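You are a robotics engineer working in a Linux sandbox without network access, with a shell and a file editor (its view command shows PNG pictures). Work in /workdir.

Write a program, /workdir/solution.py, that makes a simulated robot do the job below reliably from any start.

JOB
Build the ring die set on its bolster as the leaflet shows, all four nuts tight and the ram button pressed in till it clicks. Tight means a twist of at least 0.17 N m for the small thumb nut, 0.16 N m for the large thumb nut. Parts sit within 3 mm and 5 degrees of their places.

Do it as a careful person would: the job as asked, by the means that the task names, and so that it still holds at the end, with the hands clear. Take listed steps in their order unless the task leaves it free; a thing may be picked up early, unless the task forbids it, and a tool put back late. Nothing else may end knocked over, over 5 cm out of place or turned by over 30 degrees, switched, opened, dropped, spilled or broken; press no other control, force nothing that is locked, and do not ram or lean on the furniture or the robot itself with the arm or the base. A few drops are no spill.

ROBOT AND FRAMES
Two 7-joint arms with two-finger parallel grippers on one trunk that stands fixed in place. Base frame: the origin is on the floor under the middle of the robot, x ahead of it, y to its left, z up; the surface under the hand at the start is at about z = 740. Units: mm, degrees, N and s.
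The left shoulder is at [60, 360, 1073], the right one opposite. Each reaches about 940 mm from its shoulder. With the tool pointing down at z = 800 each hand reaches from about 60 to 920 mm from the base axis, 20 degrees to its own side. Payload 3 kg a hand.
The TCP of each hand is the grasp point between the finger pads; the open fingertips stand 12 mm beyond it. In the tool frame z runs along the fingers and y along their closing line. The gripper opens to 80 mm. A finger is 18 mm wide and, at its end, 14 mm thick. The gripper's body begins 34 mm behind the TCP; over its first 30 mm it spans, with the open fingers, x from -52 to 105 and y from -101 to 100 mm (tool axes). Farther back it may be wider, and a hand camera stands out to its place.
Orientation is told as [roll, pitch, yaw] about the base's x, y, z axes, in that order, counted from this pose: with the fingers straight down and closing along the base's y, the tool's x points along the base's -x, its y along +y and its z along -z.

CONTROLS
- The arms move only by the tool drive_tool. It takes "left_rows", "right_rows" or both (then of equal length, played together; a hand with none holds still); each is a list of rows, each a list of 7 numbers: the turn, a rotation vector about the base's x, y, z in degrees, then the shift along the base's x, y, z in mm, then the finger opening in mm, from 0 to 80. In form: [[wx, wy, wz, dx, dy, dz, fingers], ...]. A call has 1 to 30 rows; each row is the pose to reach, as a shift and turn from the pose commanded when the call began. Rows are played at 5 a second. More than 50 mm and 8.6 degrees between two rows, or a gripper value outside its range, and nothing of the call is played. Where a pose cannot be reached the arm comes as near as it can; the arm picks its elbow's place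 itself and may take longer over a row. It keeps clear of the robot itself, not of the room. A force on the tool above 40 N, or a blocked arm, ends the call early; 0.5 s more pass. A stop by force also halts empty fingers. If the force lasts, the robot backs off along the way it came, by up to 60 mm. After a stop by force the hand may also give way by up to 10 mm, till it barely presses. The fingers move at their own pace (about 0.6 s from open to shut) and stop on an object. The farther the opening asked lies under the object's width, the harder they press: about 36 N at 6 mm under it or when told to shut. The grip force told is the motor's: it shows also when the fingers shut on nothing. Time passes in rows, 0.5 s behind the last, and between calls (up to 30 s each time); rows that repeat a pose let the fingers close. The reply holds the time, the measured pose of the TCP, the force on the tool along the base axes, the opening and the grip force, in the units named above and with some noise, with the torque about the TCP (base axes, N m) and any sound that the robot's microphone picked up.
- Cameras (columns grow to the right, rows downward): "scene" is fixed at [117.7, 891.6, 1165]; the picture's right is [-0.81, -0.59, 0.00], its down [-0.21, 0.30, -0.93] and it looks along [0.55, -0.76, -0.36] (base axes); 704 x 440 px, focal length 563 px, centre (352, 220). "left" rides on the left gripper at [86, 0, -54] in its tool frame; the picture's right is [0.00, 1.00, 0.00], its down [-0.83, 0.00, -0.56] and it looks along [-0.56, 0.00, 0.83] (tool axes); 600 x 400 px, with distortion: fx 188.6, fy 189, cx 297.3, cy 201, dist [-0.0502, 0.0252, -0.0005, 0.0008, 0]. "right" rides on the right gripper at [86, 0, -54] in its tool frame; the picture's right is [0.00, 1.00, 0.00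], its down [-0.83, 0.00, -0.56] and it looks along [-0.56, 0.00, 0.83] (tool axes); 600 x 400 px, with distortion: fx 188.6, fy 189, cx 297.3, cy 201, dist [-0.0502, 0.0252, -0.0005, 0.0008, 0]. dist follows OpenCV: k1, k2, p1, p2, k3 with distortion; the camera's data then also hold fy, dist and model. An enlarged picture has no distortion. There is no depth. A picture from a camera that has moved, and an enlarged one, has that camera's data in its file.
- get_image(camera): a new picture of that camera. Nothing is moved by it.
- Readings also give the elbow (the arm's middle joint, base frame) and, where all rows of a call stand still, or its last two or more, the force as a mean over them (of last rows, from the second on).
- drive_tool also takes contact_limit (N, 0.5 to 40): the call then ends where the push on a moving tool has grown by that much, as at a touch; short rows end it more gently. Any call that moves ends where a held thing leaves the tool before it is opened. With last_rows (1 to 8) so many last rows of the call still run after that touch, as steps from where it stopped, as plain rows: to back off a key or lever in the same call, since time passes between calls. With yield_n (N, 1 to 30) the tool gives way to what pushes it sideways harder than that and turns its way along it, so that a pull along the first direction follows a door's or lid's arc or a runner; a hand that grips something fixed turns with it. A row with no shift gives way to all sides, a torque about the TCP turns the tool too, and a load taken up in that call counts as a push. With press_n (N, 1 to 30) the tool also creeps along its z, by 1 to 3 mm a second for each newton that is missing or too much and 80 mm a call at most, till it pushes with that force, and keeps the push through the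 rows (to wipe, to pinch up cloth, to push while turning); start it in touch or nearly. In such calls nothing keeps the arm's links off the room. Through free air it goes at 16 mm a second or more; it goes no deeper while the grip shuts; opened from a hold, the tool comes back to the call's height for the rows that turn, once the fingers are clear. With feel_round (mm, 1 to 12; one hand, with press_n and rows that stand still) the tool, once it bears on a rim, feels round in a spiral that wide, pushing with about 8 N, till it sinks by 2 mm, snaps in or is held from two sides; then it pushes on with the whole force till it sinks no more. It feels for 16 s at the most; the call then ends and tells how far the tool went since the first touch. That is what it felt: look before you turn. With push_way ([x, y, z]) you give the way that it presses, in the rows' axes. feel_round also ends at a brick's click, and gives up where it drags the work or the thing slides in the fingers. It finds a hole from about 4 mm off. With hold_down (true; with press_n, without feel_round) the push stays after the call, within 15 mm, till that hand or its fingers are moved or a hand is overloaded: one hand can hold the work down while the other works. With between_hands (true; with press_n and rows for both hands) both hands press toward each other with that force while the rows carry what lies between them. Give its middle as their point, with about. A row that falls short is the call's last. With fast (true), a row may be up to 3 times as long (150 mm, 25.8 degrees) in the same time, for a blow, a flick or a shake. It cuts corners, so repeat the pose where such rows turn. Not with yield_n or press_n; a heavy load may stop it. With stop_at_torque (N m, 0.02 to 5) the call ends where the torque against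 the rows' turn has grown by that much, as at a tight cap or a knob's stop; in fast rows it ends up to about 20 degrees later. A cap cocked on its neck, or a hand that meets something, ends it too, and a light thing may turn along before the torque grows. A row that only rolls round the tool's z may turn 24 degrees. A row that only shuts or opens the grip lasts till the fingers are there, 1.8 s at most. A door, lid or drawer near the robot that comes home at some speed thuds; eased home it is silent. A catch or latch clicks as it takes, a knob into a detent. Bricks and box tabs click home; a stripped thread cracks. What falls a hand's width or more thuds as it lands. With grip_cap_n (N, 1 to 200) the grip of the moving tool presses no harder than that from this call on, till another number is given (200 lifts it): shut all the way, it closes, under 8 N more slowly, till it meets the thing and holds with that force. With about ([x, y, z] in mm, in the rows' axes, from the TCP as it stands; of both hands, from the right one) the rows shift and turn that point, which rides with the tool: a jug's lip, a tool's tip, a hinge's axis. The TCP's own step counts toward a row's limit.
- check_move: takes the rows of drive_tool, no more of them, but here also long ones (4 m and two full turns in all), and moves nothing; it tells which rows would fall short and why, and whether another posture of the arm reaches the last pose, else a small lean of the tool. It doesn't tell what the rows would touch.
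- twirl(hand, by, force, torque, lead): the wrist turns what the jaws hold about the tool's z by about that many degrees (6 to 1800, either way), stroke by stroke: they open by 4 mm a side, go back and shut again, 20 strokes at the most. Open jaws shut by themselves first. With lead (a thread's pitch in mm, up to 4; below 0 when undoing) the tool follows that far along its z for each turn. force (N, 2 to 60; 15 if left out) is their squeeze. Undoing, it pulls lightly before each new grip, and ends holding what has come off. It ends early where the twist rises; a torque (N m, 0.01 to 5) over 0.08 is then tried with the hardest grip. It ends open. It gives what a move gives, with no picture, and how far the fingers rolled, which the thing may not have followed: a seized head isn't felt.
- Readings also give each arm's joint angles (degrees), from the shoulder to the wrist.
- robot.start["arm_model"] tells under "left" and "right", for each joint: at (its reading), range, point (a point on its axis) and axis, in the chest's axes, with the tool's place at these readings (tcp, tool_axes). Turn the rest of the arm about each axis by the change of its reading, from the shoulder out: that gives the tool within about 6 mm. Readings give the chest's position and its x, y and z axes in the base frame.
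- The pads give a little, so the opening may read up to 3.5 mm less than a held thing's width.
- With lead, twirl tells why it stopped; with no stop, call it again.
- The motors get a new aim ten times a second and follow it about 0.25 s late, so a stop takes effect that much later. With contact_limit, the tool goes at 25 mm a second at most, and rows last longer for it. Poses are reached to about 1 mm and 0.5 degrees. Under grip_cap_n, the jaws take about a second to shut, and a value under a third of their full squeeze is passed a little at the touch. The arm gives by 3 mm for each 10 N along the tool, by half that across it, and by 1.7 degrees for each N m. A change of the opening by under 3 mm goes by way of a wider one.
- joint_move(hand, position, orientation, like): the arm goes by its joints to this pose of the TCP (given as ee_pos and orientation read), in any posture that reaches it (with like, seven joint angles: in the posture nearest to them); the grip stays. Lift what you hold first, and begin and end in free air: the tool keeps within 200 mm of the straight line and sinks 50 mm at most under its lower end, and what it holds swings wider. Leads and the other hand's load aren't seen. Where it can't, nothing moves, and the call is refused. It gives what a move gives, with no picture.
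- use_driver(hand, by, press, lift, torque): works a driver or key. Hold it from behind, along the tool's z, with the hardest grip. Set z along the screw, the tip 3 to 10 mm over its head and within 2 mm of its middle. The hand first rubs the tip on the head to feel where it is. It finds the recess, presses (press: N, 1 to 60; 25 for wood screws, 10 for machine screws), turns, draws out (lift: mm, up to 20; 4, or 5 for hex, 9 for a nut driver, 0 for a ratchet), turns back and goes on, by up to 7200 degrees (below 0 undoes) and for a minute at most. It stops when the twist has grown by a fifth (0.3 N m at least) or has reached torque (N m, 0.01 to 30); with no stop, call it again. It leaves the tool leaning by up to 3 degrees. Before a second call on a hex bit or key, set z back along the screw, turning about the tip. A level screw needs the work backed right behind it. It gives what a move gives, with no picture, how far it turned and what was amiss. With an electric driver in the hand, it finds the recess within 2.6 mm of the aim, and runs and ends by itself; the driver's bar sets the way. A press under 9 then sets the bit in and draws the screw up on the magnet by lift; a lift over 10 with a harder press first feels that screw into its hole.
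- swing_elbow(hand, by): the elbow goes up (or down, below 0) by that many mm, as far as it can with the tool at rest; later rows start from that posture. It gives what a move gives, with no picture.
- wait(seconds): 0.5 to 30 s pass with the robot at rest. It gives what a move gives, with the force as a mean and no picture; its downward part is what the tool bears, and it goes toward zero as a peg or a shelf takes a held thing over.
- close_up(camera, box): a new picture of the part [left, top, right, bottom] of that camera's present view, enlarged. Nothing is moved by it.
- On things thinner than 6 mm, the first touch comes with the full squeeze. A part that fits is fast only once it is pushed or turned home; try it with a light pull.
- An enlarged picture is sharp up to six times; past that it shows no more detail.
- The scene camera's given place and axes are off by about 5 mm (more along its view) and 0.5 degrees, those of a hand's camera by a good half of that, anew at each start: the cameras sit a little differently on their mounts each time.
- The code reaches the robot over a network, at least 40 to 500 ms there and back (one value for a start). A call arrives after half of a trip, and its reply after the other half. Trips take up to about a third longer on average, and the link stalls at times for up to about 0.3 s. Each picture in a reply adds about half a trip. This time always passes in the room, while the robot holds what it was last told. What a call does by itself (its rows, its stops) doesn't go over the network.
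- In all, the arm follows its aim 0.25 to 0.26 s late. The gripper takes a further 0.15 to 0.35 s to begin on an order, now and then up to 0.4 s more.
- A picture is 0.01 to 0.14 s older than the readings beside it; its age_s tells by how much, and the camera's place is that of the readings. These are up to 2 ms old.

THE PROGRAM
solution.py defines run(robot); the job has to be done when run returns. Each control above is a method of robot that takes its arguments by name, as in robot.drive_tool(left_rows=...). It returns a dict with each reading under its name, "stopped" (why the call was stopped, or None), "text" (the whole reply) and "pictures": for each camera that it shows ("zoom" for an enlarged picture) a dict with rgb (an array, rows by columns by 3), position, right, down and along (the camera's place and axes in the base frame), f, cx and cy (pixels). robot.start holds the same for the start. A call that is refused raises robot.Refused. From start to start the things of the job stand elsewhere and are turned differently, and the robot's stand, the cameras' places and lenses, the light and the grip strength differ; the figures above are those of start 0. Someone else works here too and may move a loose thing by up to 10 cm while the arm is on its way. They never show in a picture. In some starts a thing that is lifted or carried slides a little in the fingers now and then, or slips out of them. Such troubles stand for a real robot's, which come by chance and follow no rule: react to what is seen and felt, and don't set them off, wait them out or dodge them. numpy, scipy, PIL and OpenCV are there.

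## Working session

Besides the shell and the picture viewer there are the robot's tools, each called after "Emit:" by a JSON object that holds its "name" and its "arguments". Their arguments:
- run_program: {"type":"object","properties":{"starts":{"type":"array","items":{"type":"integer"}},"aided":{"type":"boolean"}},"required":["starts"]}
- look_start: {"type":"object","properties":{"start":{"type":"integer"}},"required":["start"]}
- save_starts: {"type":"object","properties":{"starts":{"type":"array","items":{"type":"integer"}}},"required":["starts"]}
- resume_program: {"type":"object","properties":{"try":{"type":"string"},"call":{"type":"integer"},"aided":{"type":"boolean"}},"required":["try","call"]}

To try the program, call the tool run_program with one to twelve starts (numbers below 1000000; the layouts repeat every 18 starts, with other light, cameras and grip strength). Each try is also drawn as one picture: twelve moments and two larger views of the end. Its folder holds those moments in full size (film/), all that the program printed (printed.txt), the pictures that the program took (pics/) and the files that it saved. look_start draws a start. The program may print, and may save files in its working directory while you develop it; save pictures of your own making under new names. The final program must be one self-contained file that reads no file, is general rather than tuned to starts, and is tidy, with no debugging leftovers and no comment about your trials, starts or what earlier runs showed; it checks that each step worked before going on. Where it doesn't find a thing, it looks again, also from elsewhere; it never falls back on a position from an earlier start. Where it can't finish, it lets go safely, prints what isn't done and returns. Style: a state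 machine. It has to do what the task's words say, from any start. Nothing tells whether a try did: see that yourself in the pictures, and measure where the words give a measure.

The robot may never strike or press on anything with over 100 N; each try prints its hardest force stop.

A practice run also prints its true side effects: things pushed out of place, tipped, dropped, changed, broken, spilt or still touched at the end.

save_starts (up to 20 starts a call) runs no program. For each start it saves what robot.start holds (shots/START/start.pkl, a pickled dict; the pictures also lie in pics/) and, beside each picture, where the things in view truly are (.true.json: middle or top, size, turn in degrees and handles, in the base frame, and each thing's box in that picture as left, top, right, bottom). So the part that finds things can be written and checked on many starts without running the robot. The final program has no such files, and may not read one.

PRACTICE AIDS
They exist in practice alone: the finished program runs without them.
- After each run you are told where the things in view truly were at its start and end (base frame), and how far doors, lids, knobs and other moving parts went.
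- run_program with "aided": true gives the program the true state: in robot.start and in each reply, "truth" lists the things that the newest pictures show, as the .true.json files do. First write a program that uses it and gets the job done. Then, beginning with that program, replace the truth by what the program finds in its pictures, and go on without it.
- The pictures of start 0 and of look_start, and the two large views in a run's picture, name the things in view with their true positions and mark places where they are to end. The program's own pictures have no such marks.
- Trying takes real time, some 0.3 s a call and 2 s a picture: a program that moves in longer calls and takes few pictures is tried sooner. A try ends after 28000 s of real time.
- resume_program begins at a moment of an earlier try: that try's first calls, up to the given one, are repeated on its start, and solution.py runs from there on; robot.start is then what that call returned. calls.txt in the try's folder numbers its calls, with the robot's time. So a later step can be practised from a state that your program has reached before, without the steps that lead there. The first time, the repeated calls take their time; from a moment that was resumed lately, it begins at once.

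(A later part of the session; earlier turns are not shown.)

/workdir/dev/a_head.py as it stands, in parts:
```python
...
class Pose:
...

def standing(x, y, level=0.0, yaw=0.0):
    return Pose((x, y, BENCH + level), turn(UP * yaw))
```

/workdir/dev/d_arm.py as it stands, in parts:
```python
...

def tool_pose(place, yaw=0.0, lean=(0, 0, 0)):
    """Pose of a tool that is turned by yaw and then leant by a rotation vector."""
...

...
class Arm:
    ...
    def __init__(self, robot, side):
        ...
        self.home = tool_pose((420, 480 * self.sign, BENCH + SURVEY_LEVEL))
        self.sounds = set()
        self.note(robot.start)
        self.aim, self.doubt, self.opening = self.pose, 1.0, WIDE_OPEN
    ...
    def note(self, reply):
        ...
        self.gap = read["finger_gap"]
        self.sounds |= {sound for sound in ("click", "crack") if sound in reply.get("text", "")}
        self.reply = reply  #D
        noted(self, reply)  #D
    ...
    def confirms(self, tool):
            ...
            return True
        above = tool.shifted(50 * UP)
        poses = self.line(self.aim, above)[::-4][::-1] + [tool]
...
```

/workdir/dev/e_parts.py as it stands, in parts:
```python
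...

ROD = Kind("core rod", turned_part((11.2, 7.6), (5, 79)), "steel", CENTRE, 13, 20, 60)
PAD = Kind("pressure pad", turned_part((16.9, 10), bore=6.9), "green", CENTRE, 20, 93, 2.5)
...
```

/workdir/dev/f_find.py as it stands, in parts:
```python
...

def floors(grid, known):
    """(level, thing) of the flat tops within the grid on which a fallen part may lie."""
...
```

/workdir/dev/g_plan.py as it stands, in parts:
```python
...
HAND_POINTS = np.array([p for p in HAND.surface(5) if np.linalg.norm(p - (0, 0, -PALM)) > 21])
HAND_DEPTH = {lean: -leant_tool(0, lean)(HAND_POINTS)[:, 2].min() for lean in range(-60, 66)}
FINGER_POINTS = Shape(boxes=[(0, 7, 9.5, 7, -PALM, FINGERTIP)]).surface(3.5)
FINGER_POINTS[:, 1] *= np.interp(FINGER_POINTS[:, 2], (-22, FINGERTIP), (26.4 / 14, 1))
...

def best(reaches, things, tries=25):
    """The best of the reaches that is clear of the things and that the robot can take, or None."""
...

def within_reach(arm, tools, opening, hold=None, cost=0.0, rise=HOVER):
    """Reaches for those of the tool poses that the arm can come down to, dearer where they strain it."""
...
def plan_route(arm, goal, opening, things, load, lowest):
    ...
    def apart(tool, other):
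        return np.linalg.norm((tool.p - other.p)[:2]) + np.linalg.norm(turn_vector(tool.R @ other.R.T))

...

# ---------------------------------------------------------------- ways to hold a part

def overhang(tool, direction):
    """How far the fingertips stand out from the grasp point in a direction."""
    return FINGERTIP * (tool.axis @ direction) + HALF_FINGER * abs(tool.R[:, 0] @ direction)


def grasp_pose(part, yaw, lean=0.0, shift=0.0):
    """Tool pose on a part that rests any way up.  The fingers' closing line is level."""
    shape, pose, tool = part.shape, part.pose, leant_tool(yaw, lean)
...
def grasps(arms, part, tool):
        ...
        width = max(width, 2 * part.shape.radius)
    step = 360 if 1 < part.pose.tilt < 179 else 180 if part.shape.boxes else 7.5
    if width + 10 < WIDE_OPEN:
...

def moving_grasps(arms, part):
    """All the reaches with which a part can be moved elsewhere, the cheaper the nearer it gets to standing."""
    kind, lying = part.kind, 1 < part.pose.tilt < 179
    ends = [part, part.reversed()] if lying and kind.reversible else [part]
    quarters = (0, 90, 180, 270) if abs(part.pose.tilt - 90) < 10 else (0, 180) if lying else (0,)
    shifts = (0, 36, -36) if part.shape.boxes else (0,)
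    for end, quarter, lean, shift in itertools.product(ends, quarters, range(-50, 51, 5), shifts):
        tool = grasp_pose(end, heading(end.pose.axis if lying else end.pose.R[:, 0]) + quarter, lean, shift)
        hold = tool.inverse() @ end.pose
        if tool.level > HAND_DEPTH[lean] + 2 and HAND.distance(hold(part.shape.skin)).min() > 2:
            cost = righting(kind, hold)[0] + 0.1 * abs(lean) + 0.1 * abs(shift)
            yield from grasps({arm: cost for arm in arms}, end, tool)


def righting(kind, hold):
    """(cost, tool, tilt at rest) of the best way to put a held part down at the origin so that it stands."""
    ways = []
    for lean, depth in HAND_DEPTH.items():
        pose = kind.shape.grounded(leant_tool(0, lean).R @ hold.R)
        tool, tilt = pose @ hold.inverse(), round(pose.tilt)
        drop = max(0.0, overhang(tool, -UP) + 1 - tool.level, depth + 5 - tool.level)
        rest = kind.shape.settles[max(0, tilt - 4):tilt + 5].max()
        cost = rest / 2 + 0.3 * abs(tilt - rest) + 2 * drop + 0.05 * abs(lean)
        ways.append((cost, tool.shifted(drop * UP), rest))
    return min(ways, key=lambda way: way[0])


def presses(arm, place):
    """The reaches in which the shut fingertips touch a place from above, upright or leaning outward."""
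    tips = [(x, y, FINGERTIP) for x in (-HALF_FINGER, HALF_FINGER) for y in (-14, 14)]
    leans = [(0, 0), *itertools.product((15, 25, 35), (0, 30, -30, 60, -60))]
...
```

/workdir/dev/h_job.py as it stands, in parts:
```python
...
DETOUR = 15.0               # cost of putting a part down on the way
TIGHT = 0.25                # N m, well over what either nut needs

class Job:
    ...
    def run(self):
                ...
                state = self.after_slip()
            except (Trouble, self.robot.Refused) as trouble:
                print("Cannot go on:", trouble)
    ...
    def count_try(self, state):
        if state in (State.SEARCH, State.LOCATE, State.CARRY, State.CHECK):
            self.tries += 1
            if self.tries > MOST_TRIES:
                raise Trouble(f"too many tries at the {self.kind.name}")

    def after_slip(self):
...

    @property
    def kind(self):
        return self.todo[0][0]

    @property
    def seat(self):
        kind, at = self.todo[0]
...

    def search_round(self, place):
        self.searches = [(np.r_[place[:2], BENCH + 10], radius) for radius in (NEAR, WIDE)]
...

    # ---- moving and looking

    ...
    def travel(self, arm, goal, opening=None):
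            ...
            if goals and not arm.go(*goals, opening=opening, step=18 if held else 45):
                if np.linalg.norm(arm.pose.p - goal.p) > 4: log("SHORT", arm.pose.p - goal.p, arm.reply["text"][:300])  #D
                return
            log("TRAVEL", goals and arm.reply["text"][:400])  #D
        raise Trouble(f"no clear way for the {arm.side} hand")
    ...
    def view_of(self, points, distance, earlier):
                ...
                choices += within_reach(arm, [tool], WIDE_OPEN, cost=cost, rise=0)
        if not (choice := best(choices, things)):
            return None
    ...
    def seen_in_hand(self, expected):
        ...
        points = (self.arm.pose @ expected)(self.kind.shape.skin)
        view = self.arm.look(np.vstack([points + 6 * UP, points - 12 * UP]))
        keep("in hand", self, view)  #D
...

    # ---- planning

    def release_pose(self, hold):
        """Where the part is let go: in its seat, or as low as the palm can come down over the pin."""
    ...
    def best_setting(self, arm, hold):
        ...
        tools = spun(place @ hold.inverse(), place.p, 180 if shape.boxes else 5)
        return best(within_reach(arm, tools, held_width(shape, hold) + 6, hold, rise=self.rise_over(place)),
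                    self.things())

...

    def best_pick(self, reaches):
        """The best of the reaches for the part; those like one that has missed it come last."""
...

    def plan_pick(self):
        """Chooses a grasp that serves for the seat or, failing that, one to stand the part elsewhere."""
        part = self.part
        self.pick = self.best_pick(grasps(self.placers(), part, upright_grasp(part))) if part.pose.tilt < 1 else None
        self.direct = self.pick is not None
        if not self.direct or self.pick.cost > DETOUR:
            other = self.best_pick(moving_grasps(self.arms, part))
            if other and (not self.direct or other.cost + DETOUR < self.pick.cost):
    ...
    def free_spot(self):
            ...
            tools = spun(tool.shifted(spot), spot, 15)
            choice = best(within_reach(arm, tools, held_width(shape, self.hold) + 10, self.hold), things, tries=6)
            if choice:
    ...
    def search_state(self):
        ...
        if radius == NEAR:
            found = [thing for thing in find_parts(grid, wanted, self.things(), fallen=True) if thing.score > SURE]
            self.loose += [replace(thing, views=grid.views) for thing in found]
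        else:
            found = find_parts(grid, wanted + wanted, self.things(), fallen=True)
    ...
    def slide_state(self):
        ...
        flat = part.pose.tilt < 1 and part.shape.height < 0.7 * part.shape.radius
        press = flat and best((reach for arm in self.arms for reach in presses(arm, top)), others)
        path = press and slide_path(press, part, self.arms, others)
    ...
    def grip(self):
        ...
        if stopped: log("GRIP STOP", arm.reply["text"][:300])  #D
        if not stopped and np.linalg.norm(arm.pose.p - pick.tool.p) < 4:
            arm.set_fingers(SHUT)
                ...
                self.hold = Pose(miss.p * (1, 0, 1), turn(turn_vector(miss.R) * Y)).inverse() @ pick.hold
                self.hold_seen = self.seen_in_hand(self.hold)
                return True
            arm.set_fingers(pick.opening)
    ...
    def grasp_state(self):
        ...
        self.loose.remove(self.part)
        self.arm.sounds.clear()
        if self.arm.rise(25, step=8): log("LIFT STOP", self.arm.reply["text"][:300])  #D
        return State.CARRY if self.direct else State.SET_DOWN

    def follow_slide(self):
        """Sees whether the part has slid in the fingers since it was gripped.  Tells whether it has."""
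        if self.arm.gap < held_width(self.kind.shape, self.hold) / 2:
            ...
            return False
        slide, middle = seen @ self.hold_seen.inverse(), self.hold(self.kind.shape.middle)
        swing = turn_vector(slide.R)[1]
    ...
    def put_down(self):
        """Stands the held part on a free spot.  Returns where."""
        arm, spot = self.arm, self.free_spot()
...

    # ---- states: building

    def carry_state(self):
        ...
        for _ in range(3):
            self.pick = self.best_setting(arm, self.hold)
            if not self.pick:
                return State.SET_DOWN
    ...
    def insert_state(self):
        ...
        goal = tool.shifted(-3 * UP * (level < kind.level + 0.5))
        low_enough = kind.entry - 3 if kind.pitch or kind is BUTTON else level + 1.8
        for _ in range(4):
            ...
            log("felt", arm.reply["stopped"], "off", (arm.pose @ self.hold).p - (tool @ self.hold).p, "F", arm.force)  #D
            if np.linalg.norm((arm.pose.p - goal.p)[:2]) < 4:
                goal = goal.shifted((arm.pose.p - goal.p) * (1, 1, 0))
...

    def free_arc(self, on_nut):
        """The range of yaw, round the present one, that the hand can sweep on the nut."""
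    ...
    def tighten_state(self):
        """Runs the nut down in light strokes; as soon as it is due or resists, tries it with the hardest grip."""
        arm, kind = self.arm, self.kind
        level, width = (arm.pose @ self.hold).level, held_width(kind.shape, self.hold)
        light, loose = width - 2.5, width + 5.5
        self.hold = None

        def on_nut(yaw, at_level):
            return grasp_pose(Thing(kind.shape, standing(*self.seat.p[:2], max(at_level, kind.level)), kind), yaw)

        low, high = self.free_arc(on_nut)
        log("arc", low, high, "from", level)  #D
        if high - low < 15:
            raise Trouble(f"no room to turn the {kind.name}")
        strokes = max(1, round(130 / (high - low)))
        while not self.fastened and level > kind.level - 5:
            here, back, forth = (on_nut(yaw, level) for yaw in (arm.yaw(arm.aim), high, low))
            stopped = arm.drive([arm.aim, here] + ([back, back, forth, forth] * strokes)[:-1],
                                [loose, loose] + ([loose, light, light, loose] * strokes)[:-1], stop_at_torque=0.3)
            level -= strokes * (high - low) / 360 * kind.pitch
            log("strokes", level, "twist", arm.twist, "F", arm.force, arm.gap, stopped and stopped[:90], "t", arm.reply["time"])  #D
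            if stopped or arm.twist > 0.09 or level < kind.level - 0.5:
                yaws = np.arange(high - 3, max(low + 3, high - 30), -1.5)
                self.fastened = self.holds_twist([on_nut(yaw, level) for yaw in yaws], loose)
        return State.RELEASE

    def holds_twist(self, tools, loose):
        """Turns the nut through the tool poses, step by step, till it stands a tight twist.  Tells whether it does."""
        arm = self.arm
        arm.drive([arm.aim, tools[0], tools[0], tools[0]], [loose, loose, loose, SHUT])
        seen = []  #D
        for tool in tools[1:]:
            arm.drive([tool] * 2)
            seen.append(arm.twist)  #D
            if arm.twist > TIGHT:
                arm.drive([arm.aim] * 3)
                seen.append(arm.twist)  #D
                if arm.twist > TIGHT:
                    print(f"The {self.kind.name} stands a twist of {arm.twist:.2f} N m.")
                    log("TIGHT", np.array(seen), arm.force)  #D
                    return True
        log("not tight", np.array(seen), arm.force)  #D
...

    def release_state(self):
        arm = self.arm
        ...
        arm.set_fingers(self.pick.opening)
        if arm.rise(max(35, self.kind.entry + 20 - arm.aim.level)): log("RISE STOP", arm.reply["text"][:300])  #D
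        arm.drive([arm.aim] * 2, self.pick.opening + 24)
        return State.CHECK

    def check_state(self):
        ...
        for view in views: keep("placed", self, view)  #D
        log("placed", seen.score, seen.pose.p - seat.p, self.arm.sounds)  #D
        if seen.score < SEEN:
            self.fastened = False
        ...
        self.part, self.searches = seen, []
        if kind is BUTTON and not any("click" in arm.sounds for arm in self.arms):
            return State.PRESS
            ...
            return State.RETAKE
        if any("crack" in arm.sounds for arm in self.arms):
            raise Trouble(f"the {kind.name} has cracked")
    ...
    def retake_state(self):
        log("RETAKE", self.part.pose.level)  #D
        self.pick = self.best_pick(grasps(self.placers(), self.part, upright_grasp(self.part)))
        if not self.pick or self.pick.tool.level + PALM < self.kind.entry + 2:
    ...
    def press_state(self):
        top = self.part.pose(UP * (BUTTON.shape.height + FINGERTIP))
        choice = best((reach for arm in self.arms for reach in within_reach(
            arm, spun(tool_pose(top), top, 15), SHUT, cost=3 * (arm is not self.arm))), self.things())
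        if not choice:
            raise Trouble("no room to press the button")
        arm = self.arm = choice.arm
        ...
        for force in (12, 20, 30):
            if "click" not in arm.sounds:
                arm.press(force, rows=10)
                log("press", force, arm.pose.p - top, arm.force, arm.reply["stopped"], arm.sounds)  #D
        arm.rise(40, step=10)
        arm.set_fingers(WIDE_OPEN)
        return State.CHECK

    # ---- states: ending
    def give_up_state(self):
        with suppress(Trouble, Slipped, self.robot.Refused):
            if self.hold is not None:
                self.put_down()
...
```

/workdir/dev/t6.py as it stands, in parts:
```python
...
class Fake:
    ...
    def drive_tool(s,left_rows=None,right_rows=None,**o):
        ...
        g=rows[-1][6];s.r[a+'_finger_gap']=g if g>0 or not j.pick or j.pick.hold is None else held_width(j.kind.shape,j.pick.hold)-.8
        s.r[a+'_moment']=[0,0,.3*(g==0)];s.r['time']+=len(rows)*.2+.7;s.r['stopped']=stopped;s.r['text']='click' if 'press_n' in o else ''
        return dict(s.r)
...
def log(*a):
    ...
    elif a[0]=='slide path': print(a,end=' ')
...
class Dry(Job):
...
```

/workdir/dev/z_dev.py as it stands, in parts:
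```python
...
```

View /workdir/pics/m.png

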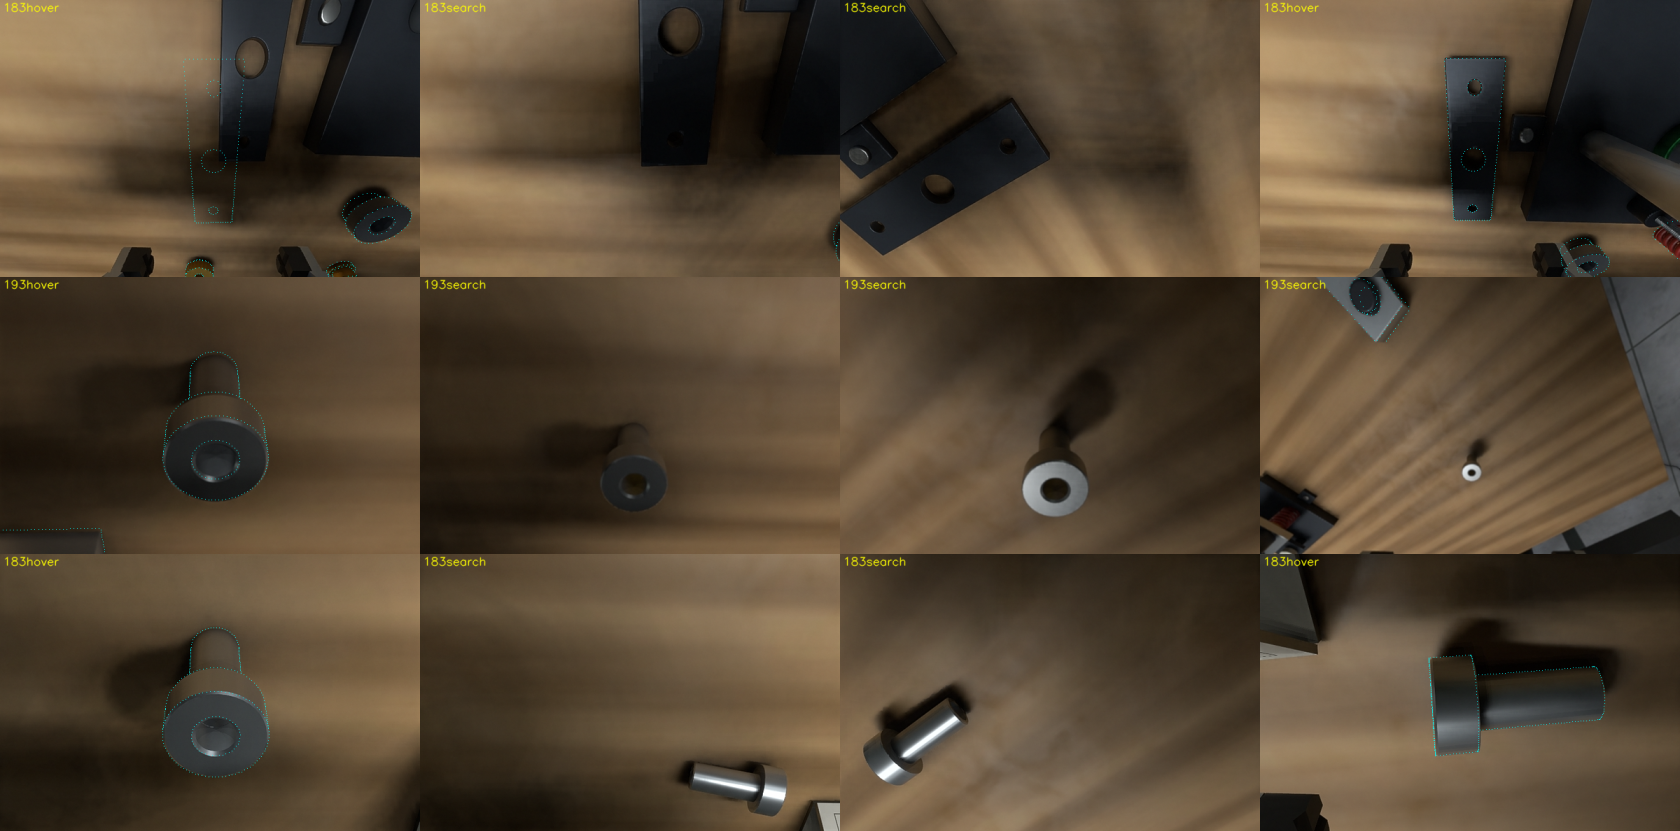

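```bash
cd /workdir/dev; cat > /tmp/ed.py <<'E'
def edit(name,*pairs):
    p=f'/workdir/dev/{name}.py';s=open(p).read()
    for a,b in zip(pairs[::2],pairs[1::2]):
        if isinstance(a,tuple):
            assert s.count(a[0])==1,(a[0],s.count(a[0]));i=s.index(a[0]);j=s.index(a[1],i);s=s[:i]+b+s[j:]
        else:
            assert s.count(a)==1,(a,s.count(a));s=s.replace(a,b)
    open(p,'w').write(s)
E
cp /tmp/ed.py ed.py; mkdir -p old/v19; cp [a-h]_*.py z_dev.py old/v19/; cat > /tmp/a.py <<'E'
from ed import edit
edit('d_arm',
'''def tool_pose(''','''class FellShort(Exception):
    """A hand did not get to the pose given as the argument."""


def tool_pose(''',
'''        self.sounds = set()
''','''        self.heard = ""
''',
('''        self.sounds |= {''','''        self.reply = reply  #D'''),'''        self.heard += str(reply.get("heard", ""))
        self.joints = np.array(read["joint angles"])  #D
''',
('''        above = tool.shifted(50 * UP)''','''    # ---- moving'''),'''        poses = self.line(self.aim, tool.shifted(45 * UP))[-29:] + [tool]
        text = self.robot.check_move(**{self.side + "_rows": [self.row(pose, self.opening) for pose in poses]})["text"]
        if "every row" not in text: log("unconfirmed", self.side, tool.p, "yaw", self.yaw(tool), "lean", lean_of(tool), len(poses), self.joints, text[:250])  #D
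        return "every row is in reach" in text or "the other arm" in text

    def is_at(self, tool, within):
        return np.linalg.norm(self.pose.p - tool.p) < within and turn_between(self.pose, tool) < within

''')
edit('a_head','''def standing(''','''def turn_between(pose, other):
    return np.linalg.norm(turn_vector(pose.R @ other.R.T))


def standing(''')
edit('e_parts','"steel", CENTRE, 13, 20, 60)','"steel", CENTRE, 13, 20, 48)')
edit('g_plan',
'''HAND_DEPTH = {lean: -leant_tool(0, lean)(HAND_POINTS)[:, 2].min() for lean in range(-60, 66)}
''','',
'''np.linalg.norm(turn_vector(tool.R @ other.R.T))''','turn_between(tool, other)',
('def best(reaches','def within_reach'),'',
('def moving_grasps','def presses'),'''def moving_grasps(arms, part):
    """All the reaches with which a part can be moved elsewhere, the cheaper the nearer it gets to standing."""
    kind, shape = part.kind, part.shape
    ends = [part, part.reversed()] if part.lying and kind.reversible else [part]
    ways = [(0, shift) for shift in ((0, 36, -36) if shape.boxes else (0,))]
    if part.lying:
        ways = [*itertools.product((0, 180), range(-48, 49, 8))] + [(90, 0), (270, 0)] * (abs(part.pose.tilt - 90) < 10)
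    for end, (quarter, shift), lean in itertools.product(ends, ways, range(-50, 51, 5)):
        tool = grasp_pose(end, heading(end.pose.axis if part.lying else end.pose.R[:, 0]) + quarter, lean, shift)
        hold = tool.inverse() @ end.pose
        if part.lying and shift and not 0 < hold.inverse().p[2] < shape.height:
            continue
        if tool(HAND_POINTS)[:, 2].min() > BENCH + 2 and HAND.distance(hold(shape.skin)).min() > 2:
            cost = righting(kind, hold)[0] + 0.1 * abs(lean) + 0.1 * abs(shift)
            yield from grasps(dict.fromkeys(arms, cost), end, tool)


def righting(kind, hold):
    """(cost, tool, tilt at rest) of the best way to put a held part down at the origin so that it stands."""
    levels = -(LEANT_UP @ hold(kind.shape.skin).T).min(1)
    tilts = np.degrees(np.arccos(np.clip(LEANT_UP @ hold.axis, -1, 1))).round().astype(int)
    rests = ndimage.maximum_filter1d(kind.shape.settles, 9)[tilts]
    drops = np.maximum(0, LEANT_LOWEST - levels)
    costs = rests / 2 + 0.3 * np.abs(tilts - rests) + 2 * drops + 0.05 * np.abs(LEANS)
    n = np.argmin(costs)
    tool = kind.shape.grounded(leant_tool(0, LEANS[n]).R @ hold.R) @ hold.inverse()
    return costs[n], tool.shifted(drops[n] * UP), rests[n]


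''',
'''# ---------------------------------------------------------------- ways to hold a part

''','''# ---------------------------------------------------------------- ways to hold a part

# For each lean of the tool: the way up in its frame, and the lowest level that keeps the hand off the bench.
LEANS = np.arange(-60, 66)
LEANT_UP = np.array([leant_tool(0, lean).R[2] for lean in LEANS])
LEANT_LOWEST = np.maximum(5 - (LEANT_UP @ HAND_POINTS.T).min(1), 0.5 - (LEANT_UP @ FINGER_POINTS.T).min(1))


''',
'''    step = 360 if 1 < part.pose.tilt < 179 else''','''    step = 360 if part.lying else''')
edit('f_find','''    @property
    def tall(self):''','''    @property
    def lying(self):
        return 1 < self.pose.tilt < 179

    @property
    def tall(self):''',
'''def floors(''','''def find_in_hand(view, shape, hold):
    """A held part's pose in the tool's frame, also if it has slid or swung, and how well it is borne out."""
    def tried(drop, swing):
        guess = view.tool @ hold.turned(swing * Y, np.zeros(3)).shifted(drop * UP)
        pose, support = fit([view], shape, guess, IN_FINGERS, reaches=(4, 3, 2, 1, 0.7, 0.7))
        return view.tool.inverse() @ pose, support - 0.002 * (drop + abs(swing))

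    seen, support = tried(0, 0)
    if support > 0.62:
        return seen, support
    return max(itertools.starmap(tried, itertools.product(range(0, 25, 4), (0, -6, 6, -14, 14, -24, 24))),
               key=lambda result: result[1])


def floors(''')
edit('h_job',
'TIGHT = 0.25                # N m, well over what either nut needs','TIGHT = 0.21                # N m, a margin over what either nut needs',
'''            except (Trouble, self.robot.Refused) as trouble:''','''            except FellShort as shortfall:
                self.missed += shortfall.args
                self.tries += 3
            except (Trouble, self.robot.Refused) as trouble:''',
'''        if state in (State.SEARCH, State.LOCATE, State.CARRY, State.CHECK):
            self.tries += 1
            if self.tries > MOST_TRIES:
                raise Trouble(f"too many tries at the {self.kind.name}")
''','''        self.tries += state in (State.SEARCH, State.LOCATE, State.CARRY, State.CHECK)
        if self.tries > MOST_TRIES and state not in (State.GIVE_UP, State.FINISH):
            raise Trouble(f"too many tries at the {self.kind.name}")
''',
('''                if np.linalg.norm(arm.pose.p - goal.p) > 4: log(''','''            log("TRAVEL"'''),'''                log("at", arm.side, arm.pose.p, arm.joints)  #D
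                if not arm.is_at(goal, 7):
                    log("SHORT", arm.pose.p - goal.p, turn_between(arm.pose, goal), arm.joints)  #D
                    raise FellShort(goal)
                return
''',
'if not (choice := best(choices, things)):','if not (choice := self.best(choices)):',
('''        view = self.arm.look(np.vstack([points + 6 * UP''','''    # ---- planning'''),'''        view = self.arm.look(np.vstack([points + 6 * UP, points - 22 * UP]))
        keep("in hand", self, view)  #D
        seen, support = find_in_hand(view, self.kind.shape, expected)
        log("in hand", support, seen.p - expected.p, turn_between(seen, expected))  #D
        return seen if support > SEEN else None

''',
'''    def release_pose(self, hold):''','''    def best(self, reaches, but=None, tries=25):
        """The best reach that is clear and that the robot can take, or None.  Those like a failed one come last."""
        def failures(tool):
            return sum(np.linalg.norm((tool.p - other.p)[:2]) < 15 and turn_between(tool, other) < 20
                       for other in self.missed)

        choices = ranked((replace(reach, cost=reach.cost + 20 * failures(reach.tool)) for reach in reaches),
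                         self.things(but))
        return next((reach for reach in itertools.islice(choices, tries) if reach.arm.confirms(reach.tool)), None)

    def release_pose(self, hold):''',
'''        return best(within_reach(arm, tools, held_width(shape, hold) + 6, hold, rise=self.rise_over(place)),
                    self.things())''','''        return self.best(within_reach(arm, tools, held_width(shape, hold) + 6, hold, rise=self.rise_over(place)))''',
('    def best_pick(','    def plan_pick'),'',
'self.best_pick(grasps(self.placers(), part, upright_grasp(part))) if part.pose.tilt < 1 else None','self.best(grasps(self.placers(), part, upright_grasp(part)), part) if part.pose.tilt < 1 else None',
'self.best_pick(moving_grasps(self.arms, part))','self.best(moving_grasps(self.arms, part), part)',
'choice = best(within_reach(arm, tools, held_width(shape, self.hold) + 10, self.hold), things, tries=6)','choice = self.best(within_reach(arm, tools, held_width(shape, self.hold) + 10, self.hold), tries=6)',
'''            found = [thing for thing in find_parts(grid, wanted, self.things(), fallen=True) if thing.score > SURE]
''','''            found = [thing for thing in find_parts(grid, wanted, self.things(), fallen=True)
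                     if thing.score > SURE or not self.missed]
''',
'press = flat and best((reach for arm in self.arms for reach in presses(arm, top)), others)','press = flat and self.best((reach for arm in self.arms for reach in presses(arm, top)), part)',
'if not stopped and np.linalg.norm(arm.pose.p - pick.tool.p) < 4:','if not stopped and arm.is_at(pick.tool, 4):',
'''        self.arm.sounds.clear()
        if self.arm.rise(25, step=8): log("LIFT STOP", self.arm.reply["text"][:300])  #D
''','''        self.arm.rise(25, step=8)
        if self.arm.reply["stopped"]: log("LIFT STOP", self.arm.reply["stopped"])  #D
''',
('''        """Sees whether the part has slid''','''        slide, middle = seen @'''),'''        """Sees whether the part has slid in the fingers since it was last seen there.  Tells whether it has."""
        if self.arm.gap < held_width(self.kind.shape, self.hold) / 2:
            raise Slipped
        if not self.hold_seen:
            return False
        seen = self.seen_in_hand(self.hold_seen)
        if not seen:
            self.direct = False
            return True
''',
('''        """Stands the held part on a free spot.''','''    # ---- states: building'''),'''        """Stands the held part on a free spot.  Returns its pose as it is let go."""
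        arm, spot = self.arm, self.free_spot()
        log("spot", spot.tool.p, "yaw", arm.yaw(spot.tool), "lean", 180 - spot.tool.tilt, "tilt", (spot.tool @ self.hold).tilt, "cost", spot.cost)  #D
        self.move(arm, spot.tool.shifted(30 * UP))
        arm.go(spot.tool.shifted(-2 * UP), step=4, contact_limit=4)
        log("put down", arm.reply["stopped"] and "touch", arm.pose.p - spot.tool.p, arm.force)  #D
        pose, self.hold = arm.pose @ self.hold, None
        arm.drive([arm.aim] * 6, spot.opening)
        arm.rise(HOVER, step=10)
        return pose

    def set_down_state(self):
        self.follow_slide()
        pose = self.put_down()
        if pose.tilt < 1 and not self.part.views:
            self.loose.append(Thing(self.kind.shape, standing(*pose.p[:2], yaw=heading(pose.R[:, 0])), self.kind))
        else:
            self.search_round(pose(self.kind.shape.middle))
        return State.CHOOSE

''',
'''            self.pick = self.best_setting(arm, self.hold)
            if not self.pick:''','''            self.pick = self.direct and self.best_setting(arm, self.hold)
            if not self.pick:''',
'''        low_enough = kind.entry - 3 if''','''        self.left.heard = self.right.heard = ""
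        low_enough = kind.entry - 3 if''',
('''        """Runs the nut down in light strokes''','''    def release_state'''),'''        """Runs the nut down in light strokes; as soon as it is due or resists, tries it with the hardest grip."""
        arm, kind = self.arm, self.kind
        level, width = (arm.pose @ self.hold).level, held_width(kind.shape, self.hold)
        grip, loose = width - 2.5, width + 5.5
        self.hold = None

        def on_nut(yaw, at_level):
            return grasp_pose(Thing(kind.shape, standing(*self.seat.p[:2], max(at_level, kind.level)), kind), yaw)

        low, high = self.free_arc(on_nut)
        log("arc", low, high, "from", level)  #D
        if high - low < 15:
            raise Trouble(f"no room to turn the {kind.name}")
        strokes = max(1, round(130 / (high - low)))
        while not self.fastened and level > kind.level - 4:
            here, back, forth = (on_nut(yaw, level) for yaw in (arm.yaw(arm.aim), high, low))
            stopped = arm.drive([arm.aim, here] + ([back, back, forth, forth] * strokes)[:-1],
                                [loose, loose] + ([loose, grip, grip, loose] * strokes)[:-1], stop_at_torque=0.3)
            level -= strokes * (high - low) / 360 * kind.pitch
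            log("strokes", level, "twist", arm.twist, "F", arm.force, arm.gap, stopped and stopped[:90], "t", arm.reply["time"])  #D
            if stopped or arm.twist > 0.09 or level < kind.level - 0.5:
                yaws = np.arange(high - 1, max(low + 0.9, high - 40), -2)
                twist = self.firm_twist([on_nut(yaw, level) for yaw in yaws], loose)
                self.fastened = twist > TIGHT
                if self.fastened:
                    print(f"The {kind.name} stands a twist of {twist:.2f} N m.")
                elif twist > TIGHT / 2:
                    grip = SHUT
        return State.RELEASE

    def firm_twist(self, tools, loose):
        """Turns the nut step by step through the tool poses till it is tight.  Returns the most that it stood."""
        arm, twists, most = self.arm, [0.0, 0.0], 0.0
        arm.drive([arm.aim, tools[0], tools[0], tools[0]], [loose, loose, loose, SHUT])
        for tool in tools[1:]:
            arm.drive([tool] * 2)
            twists.append(arm.twist)
            most = max(most, np.mean(twists[-3:]))
            if most > TIGHT:
                break
        log("TIGHT" if most > TIGHT else "not tight", np.array(twists[2:]), arm.force, "grip", arm.reply[arm.side + "_finger_force"])  #D
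        return most

''',
'''        if arm.rise(max(35, self.kind.entry + 20 - arm.aim.level)): log("RISE STOP", arm.reply["text"][:300])  #D
''','''        arm.rise(max(35, self.kind.entry + 20 - arm.aim.level))
        if arm.reply["stopped"]: log("RISE STOP", arm.reply["stopped"])  #D
''',
'self.arm.sounds)  #D\n        if seen.score < SEEN','self.arm.heard)  #D\n        if seen.score < SEEN',
'if kind is BUTTON and not any("click" in arm.sounds for arm in self.arms):','if kind is BUTTON and not self.has_heard("click", "snap"):',
'if any("crack" in arm.sounds for arm in self.arms):','if self.has_heard("crack"):',
'''    def search_round(self, place):''','''    def has_heard(self, *sounds):
        """Whether one of the sounds has come since the part was lowered into its seat."""
        return any(sound in arm.heard for sound in sounds for arm in self.arms)

    def search_round(self, place):''',
'self.best_pick(grasps(self.placers(), self.part, upright_grasp(self.part)))','self.best(grasps(self.placers(), self.part, upright_grasp(self.part)))',
('''        choice = best((reach for arm in self.arms for reach in within_reach(
            arm, spun''','''        if not choice:
            raise Trouble("no room to press'''),'''        choice = self.best(reach for arm in self.arms for reach in within_reach(
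            arm, spun(tool_pose(top), top, 15), SHUT, cost=3 * (arm is not self.arm)))
''',
'if "click" not in arm.sounds:','if not self.has_heard("click", "snap"):',
'arm.reply["stopped"], arm.sounds)','arm.reply["stopped"], arm.heard)',
'''        arm.set_fingers(WIDE_OPEN)
        return State.CHECK''','''        arm.set_fingers(WIDE_OPEN)
        self.tries += MOST_TRIES // 3 * (not self.has_heard("click", "snap"))
        return State.CHECK''',
'''        with suppress(Trouble, Slipped, self.robot.Refused):
            if self.hold''','''        with suppress(Trouble, Slipped, FellShort, self.robot.Refused):
            if self.hold''',
'''            with suppress(Trouble, Slipped, self.robot.Refused):
                self.travel''','''            with suppress(Trouble, Slipped, FellShort, self.robot.Refused):
                self.travel''',
)
edit('z_dev','if any(w in line for w in ("click", "thud", "crack", "sound", "hear")): log("SOUND", line)','if line.startswith("heard"): log("SOUND", line)',
'new = {k for k in reply if k not in KEYS}','new = {k for k in reply if k not in KEYS and not k.startswith("stopped")}')
edit('t6',"s.r['text']='click' if 'press_n' in o else ''","s.r['heard']='snap' if 'contact_limit' in o else ''",
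"        s.next=Thing(sh,Pose((*place[:2],0),turn(UP*yaw))@sh.grounded(turn(Y*t)),s.kind);return place","        s.next=Thing(sh,Pose((*place(sh.middle)[:2],0),turn(UP*yaw))@sh.grounded(turn(Y*t)),s.kind);return place")
E
./r /tmp/a.py; cat > /tmp/a.py <<'E'
from kv import *
# in-hand fits: all kept in-hand views
for r in sys.argv[1:]:
  prev=None
  for v in kept(r):
    if v.tag!='in hand': prev=None if v.tag=='hover' else prev; continue
    t=time.time();seen,sup=find_in_hand(v,v.kind.shape,prev or v.hold);dt=time.time()-t
    base=prev or v.hold
    if dt>.4 or sup<.62: print(r[-3:],v.kind.name,'first' if prev is None else 'later','%.2f'%sup,seen.p-base.p,turn_vector(seen.R@base.R.T),'%.1fs'%dt)
    prev=seen
E
(./r /tmp/a.py 019_start185 019_start183 019_start180 019_start197 > /tmp/o1 2>&1 & ./r /tmp/a.py 019_start193 019_start191 019_start181 019_start186 > /tmp/o2 2>&1; wait); cat /tmp/o1 /tmp/o2
```

```text
185 core rod later 0.65 [-0.03 -0.03 15.98] [-0.19 -0.13  0.  ] 2.3s
185 core rod later 0.26 [-0.   -0.18  3.8 ] [-0.98  0.74 -0.  ] 1.8s
185 core rod later 0.30 [-0.02 -0.15 -0.37] [-0.02  0.26 -0.  ] 1.7s
185 core rod later 0.54 [-9.59  0.05  5.88] [ 0.96 -7.1  -0.04] 2.2s
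185 core rod later 0.55 [ 0.05  0.06 -0.52] [ 0.   -0.93  0.  ] 1.8s
185 core rod later 0.43 [-0.02 -0.31  4.29] [-0.17 -0.4   0.  ] 2.1s
185 core rod later 0.28 [-0.01 -0.16  0.14] [-0.21 -0.05  0.  ] 2.0s
185 core rod later 0.46 [-0.05 -0.33 -1.19] [ 0.48 -0.09 -0.  ] 2.2s
185 core rod later 0.31 [-0.    0.21  1.55] [ 0.85 -0.15  0.01] 1.8s
185 core rod later 0.43 [10.76 -0.13  0.55] [-0.62  5.72 -0.03] 1.5s
185 core rod later 0.44 [ 0.02 -0.09  0.45] [ 0.1  -0.16  0.  ] 1.7s
185 core rod later 0.47 [ 0.01 -0.05 -0.64] [ 0.05 -0.06  0.  ] 1.7s
185 core rod later 0.52 [24.77  0.13 -2.8 ] [ 0.22 14.18  0.03] 1.6s
180 guide bush later 0.65 [ 1.98 -0.08 -1.2 ] [-0.67  5.61 -0.02] 3.3s
193 small thumb nut later 0.70 [-1.84  0.01  0.8 ] [-0.02 -4.73 -0.  ] 2.4s
193 guide bush later 0.65 [-2.05 -0.05 -0.17] [-0.2  -6.04  0.01] 3.0s
193 ram button first 0.69 [-2.43 -0.02  0.74] [-0.15 -4.28  0.01] 2.1s
191 small thumb nut first 0.19 [ 7.38 -0.03  2.03] [-0.34 24.25 -0.07] 2.4s
181 small thumb nut later 0.38 [1.86 0.08 5.33] [0.54 6.01 0.03] 1.9s
181 small thumb nut later 0.38 [ 0.   -0.03  2.15] [0.06 0.1  0.  ] 2.2s
181 die spring first 0.53 [-0.02 -0.02  0.11] [-0.29 -0.14 -0.  ] 2.2s
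181 guide bush later 0.70 [-2.18 -0.09  0.08] [-0.62 -5.83  0.02] 2.7s
186 small thumb nut first 0.65 [ 1.8   0.05 -1.06] [0.09 3.96 0.02] 2.3s
186 small thumb nut later 0.63 [-1.73  0.05  0.78] [ 0.24 -5.33 -0.01] 2.3s
186 guide bush later 0.69 [ 2.01  0.03 -1.24] [0.36 5.82 0.01] 2.9s
186 guide bush first 0.63 [-1.91  0.06 -0.16] [ 0.33 -5.72 -0.01] 2.8s
```

```bash
cd /workdir/dev; cat > /tmp/a.py <<'E'
from kv import *
ims=[]
for r in('019_start191','019_start181'):
    for v in [v for v in kept(r) if v.kind is SMALL_NUT and v.tag=='in hand'][:8]:
        pose,s=fit([v],v.kind.shape,v.tool@v.hold,IN_FINGERS,reaches=(4,3,2,1,.7,.7))
        ims.append(label(draw(v,[(v.kind.shape,v.tool@v.hold)]),r[-3:]+' %.2f'%s))
sheet(ims,'/workdir/pics/m.png',4,.7)
E
./r /tmp/a.py; grep -v "^KEYS\|^unconf\|^strokes\|^not" ../runs/019_start191/log.txt | awk '/== small/{f=1} /== die spring/{exit} f' | cut -c1-150
```

```text
== small thumb nut [780.4 -239.7] tilt 0 t 290.8
hover right direct True cost 2.72 yaw -67.5 lean 0 score 0.8 [0.14 0.34 0.00] room [25.0 17.3]
gripped 23.7 23.64 F [-0.04 -0.28 0.07] miss [-0.59 0.06 0.10]
in hand 0.08 [0.00 -0.01 0.84]
carried 23.7 yaw -0.06 room [6.1 14.8]
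lowered stopped in row 7 (ri off [-0.62 -0.31 6.0] level 52 F [-3.3 -3.2 1.7]
arc -12.4 12.6 from 52
TIGHT [0.35 0.14 0.25 0.35 0.15 0.33 0.26] [1.5 -3.8 0.65]
placed 0.75 [-0.06 0.02 -0.71] set()
== small thumb nut [706.6 -332.4] tilt 0 t 763.9
hover right direct True cost 0.04 yaw 0 lean 0 score 0.82 [-0.34 -0.26 0.00] room [25.0 25.0]
gripped 23.7 23.64 F [-0.07 0.02 -0.07] miss [-0.03 1.1 0.50]
in hand 0.73 [-0.02 -0.13 -0.28]
carried 23.7 yaw -0.06 room [6.5 15.1]
in hand 0.71 [-0.02 0.02 0.09]
slide [-0.07 0.05 0.09] [0.20 0.31 -0.00]
lowered stopped in row 6 (ri off [-0.34 0.69 14.4] level 60.4 F [-1.1 -0.30 -0.40]
felt stopped in row 3 (right hand): it sank and bears again, or is held from two sides; the commanded pose is now the measured one off [-0.24 0.09 5.8
lowered stopped in row 4 (ri off [-0.21 0.05 5.8] level 51.8 F [0.30 0.10 1.1]
arc -13.1 12.9 from 51.8
TIGHT [0.24 0.33 0.07 0.32 0.27] [-1.6 2.4 2.9]
placed 0.69 [-0.05 -0.02 -0.56] set()
```

View /workdir/pics/m.png

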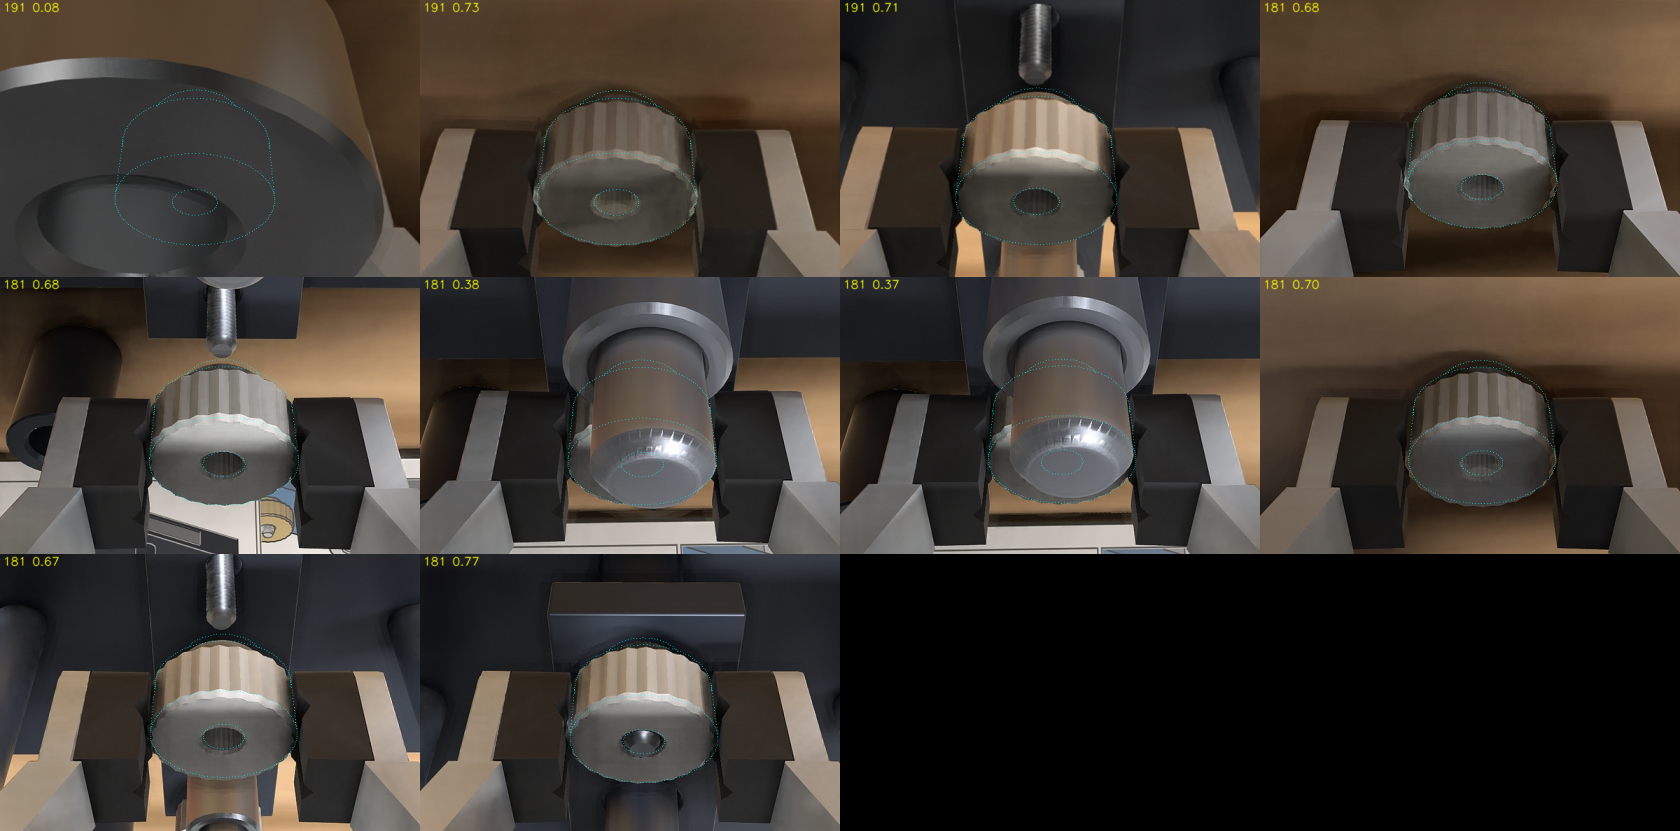

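```bash
cd /workdir/dev; cat > /tmp/a.py <<'E'
from ed import edit
edit('f_find',('def find_in_hand(','def floors('),'''def find_in_hand(view, shape, hold, screens):
    """A held part's pose in the tool's frame, also if it has slid or swung far, or None."""
    def tried(drop, swing):
        guess = view.tool @ hold.turned(swing * Y, np.zeros(3)).shifted(drop * UP)
        return fit([view], shape, guess, IN_FINGERS, screens, reaches=(4, 3, 2, 1, 0.7, 0.7))

    pose, support = tried(0, 0)
    if 0 < support < 0.6:
        far = max(itertools.starmap(tried, itertools.product(range(0, 25, 4), (0, -6, 6, -14, 14, -24, 24))),
                  key=lambda result: result[1])
        if far[1] > max(SURE, support + 0.12):
            pose, support = far
    log("in hand", support, (view.tool.inverse() @ pose).p - hold.p, turn_between(pose, view.tool @ hold))  #D
    return view.tool.inverse() @ pose if support > SEEN else None


''')
edit('h_job',
('        seen, support = find_in_hand(','    # ---- planning'),'''        return find_in_hand(view, self.kind.shape, expected, self.things(but=self.part))

''',
'self.hold_seen = self.seen_in_hand(self.hold)\n','self.hold_seen = self.seen_in_hand(self.hold) or self.hold\n',
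('''        if not self.hold_seen:
            return False''','''        slide, middle = seen @'''),'''        if not (seen := self.seen_in_hand(self.hold_seen)):
            return False
''',
'self.pick = self.direct and self.best_setting(arm, self.hold)','self.pick = self.best_setting(arm, self.hold)',
('''            if np.linalg.norm((arm.pose.p - goal.p)[:2]) < 4:''','''    def free_arc'''),'''            if np.linalg.norm((arm.pose.p - tool.p)[:2]) > 3.5:
                break
            goal = goal.shifted((arm.pose.p - goal.p) * (1, 1, 0))
        log("STUCK")  #D
        arm.rise(self.rise_over(arm.pose @ self.hold), step=5)
        return State.CARRY if self.follow_slide() else State.SET_DOWN

''')
E
./r /tmp/a.py; cat > t7.py <<'E'
# Monte Carlo: can a part that fell on or near the bolster be planned for?
from t6 import *
import copy
seed=int(sys.argv[1]);N=int(sys.argv[2]);rng=np.random.default_rng(seed);res=Counter();t0=time.time()
for i in range(N):
    k=rng.integers(18);job,R=setup(k);n=rng.integers(19)
    for _ in range(n):
        part=next(t for t in job.loose if t.kind is job.kind);job.loose.remove(part);job.built.append(Thing(job.kind.shape,job.seat,job.kind));del job.todo[0]
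    kind=job.kind;job.loose.remove(next(t for t in job.loose if t.kind is kind));known=job.things()
    tops=[(round(t.pose.level+t.shape.boxes[0][5]),t) for t in known if t.shape.boxes and t.pose.tilt<5]
    for _ in range(200):
        rest=kind.rests[rng.integers(len(kind.rests))];xy=job.seat.p[:2]+rng.normal(0,65,2)
        level=max([0]+[l for l,t in tops if t.distance(np.array([[*xy,BENCH+l-1]]))[0]<0])
        part=Thing(kind.shape,Pose((*xy,level),turn(UP*rng.uniform(0,360)))@rest,kind)
        if min(t.distance(part.pose(part.shape.skin)).min() for t in known)>-0.7 and not any(part.overlaps(t) for t in known): break
    else: continue
    job.loose.append(part);job.part=part;t1=time.time()
    job.plan_pick();how='grasp' if job.pick else None
    if not how:
        try: job.slide_state();how='slide'
        except Trouble as e: how='FAIL'
    res[how]+=1
    if how!='grasp': print(i,how,'L',k,kind.name,'rel',job.bolster.inverse()(part.middle),'floor',level,'tilt',round(part.pose.tilt),'head',round(heading(part.pose.axis if part.lying else part.pose.R[:,0])),'%.0fs'%(time.time()-t1),flush=True)
    if how=='FAIL': pickle.dump((k,n,part.pose.p,part.pose.R),open(f'/tmp/fail_{seed}_{i}.pkl','wb'))
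print(res,time.time()-t0)
E
sed -i "s/    elif a\[0\]=='slide path': print(a,end=' ')/    elif a[0]=='slide path': print('[slide',a[1],round(a[2]),a[5],']',end=' ')/" t6.py
(timeout 550 ./r t7.py 1 70 > /tmp/o1 2>&1 & timeout 550 ./r t7.py 2 70 > /tmp/o2 2>&1; wait); cat /tmp/o1 /tmp/o2
```

```text
Traceback (most recent call last):
  File "/workdir/dev/t7.py", line 18, in <module>
    job.plan_pick();how='grasp' if job.pick else None
    ~~~~~~~~~~~~~^^
  File "<string>", line 1361, in plan_pick
  File "<string>", line 1329, in best
  File "<string>", line 1329, in <genexpr>
  File "<string>", line 969, in ranked
  File "<string>", line 969, in <genexpr>
  File "<string>", line 1327, in <genexpr>
  File "<string>", line 1089, in moving_grasps
TypeError: can't multiply sequence by non-int of type 'numpy.bool'
Traceback (most recent call last):
  File "/workdir/dev/t7.py", line 18, in <module>
    job.plan_pick();how='grasp' if job.pick else None
    ~~~~~~~~~~~~~^^
  File "<string>", line 1361, in plan_pick
  File "<string>", line 1329, in best
  File "<string>", line 1329, in <genexpr>
  File "<string>", line 969, in ranked
  File "<string>", line 969, in <genexpr>
  File "<string>", line 1327, in <genexpr>
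  File "<string>", line 1089, in moving_grasps
TypeError: can't multiply sequence by non-int of type 'numpy.bool'
```

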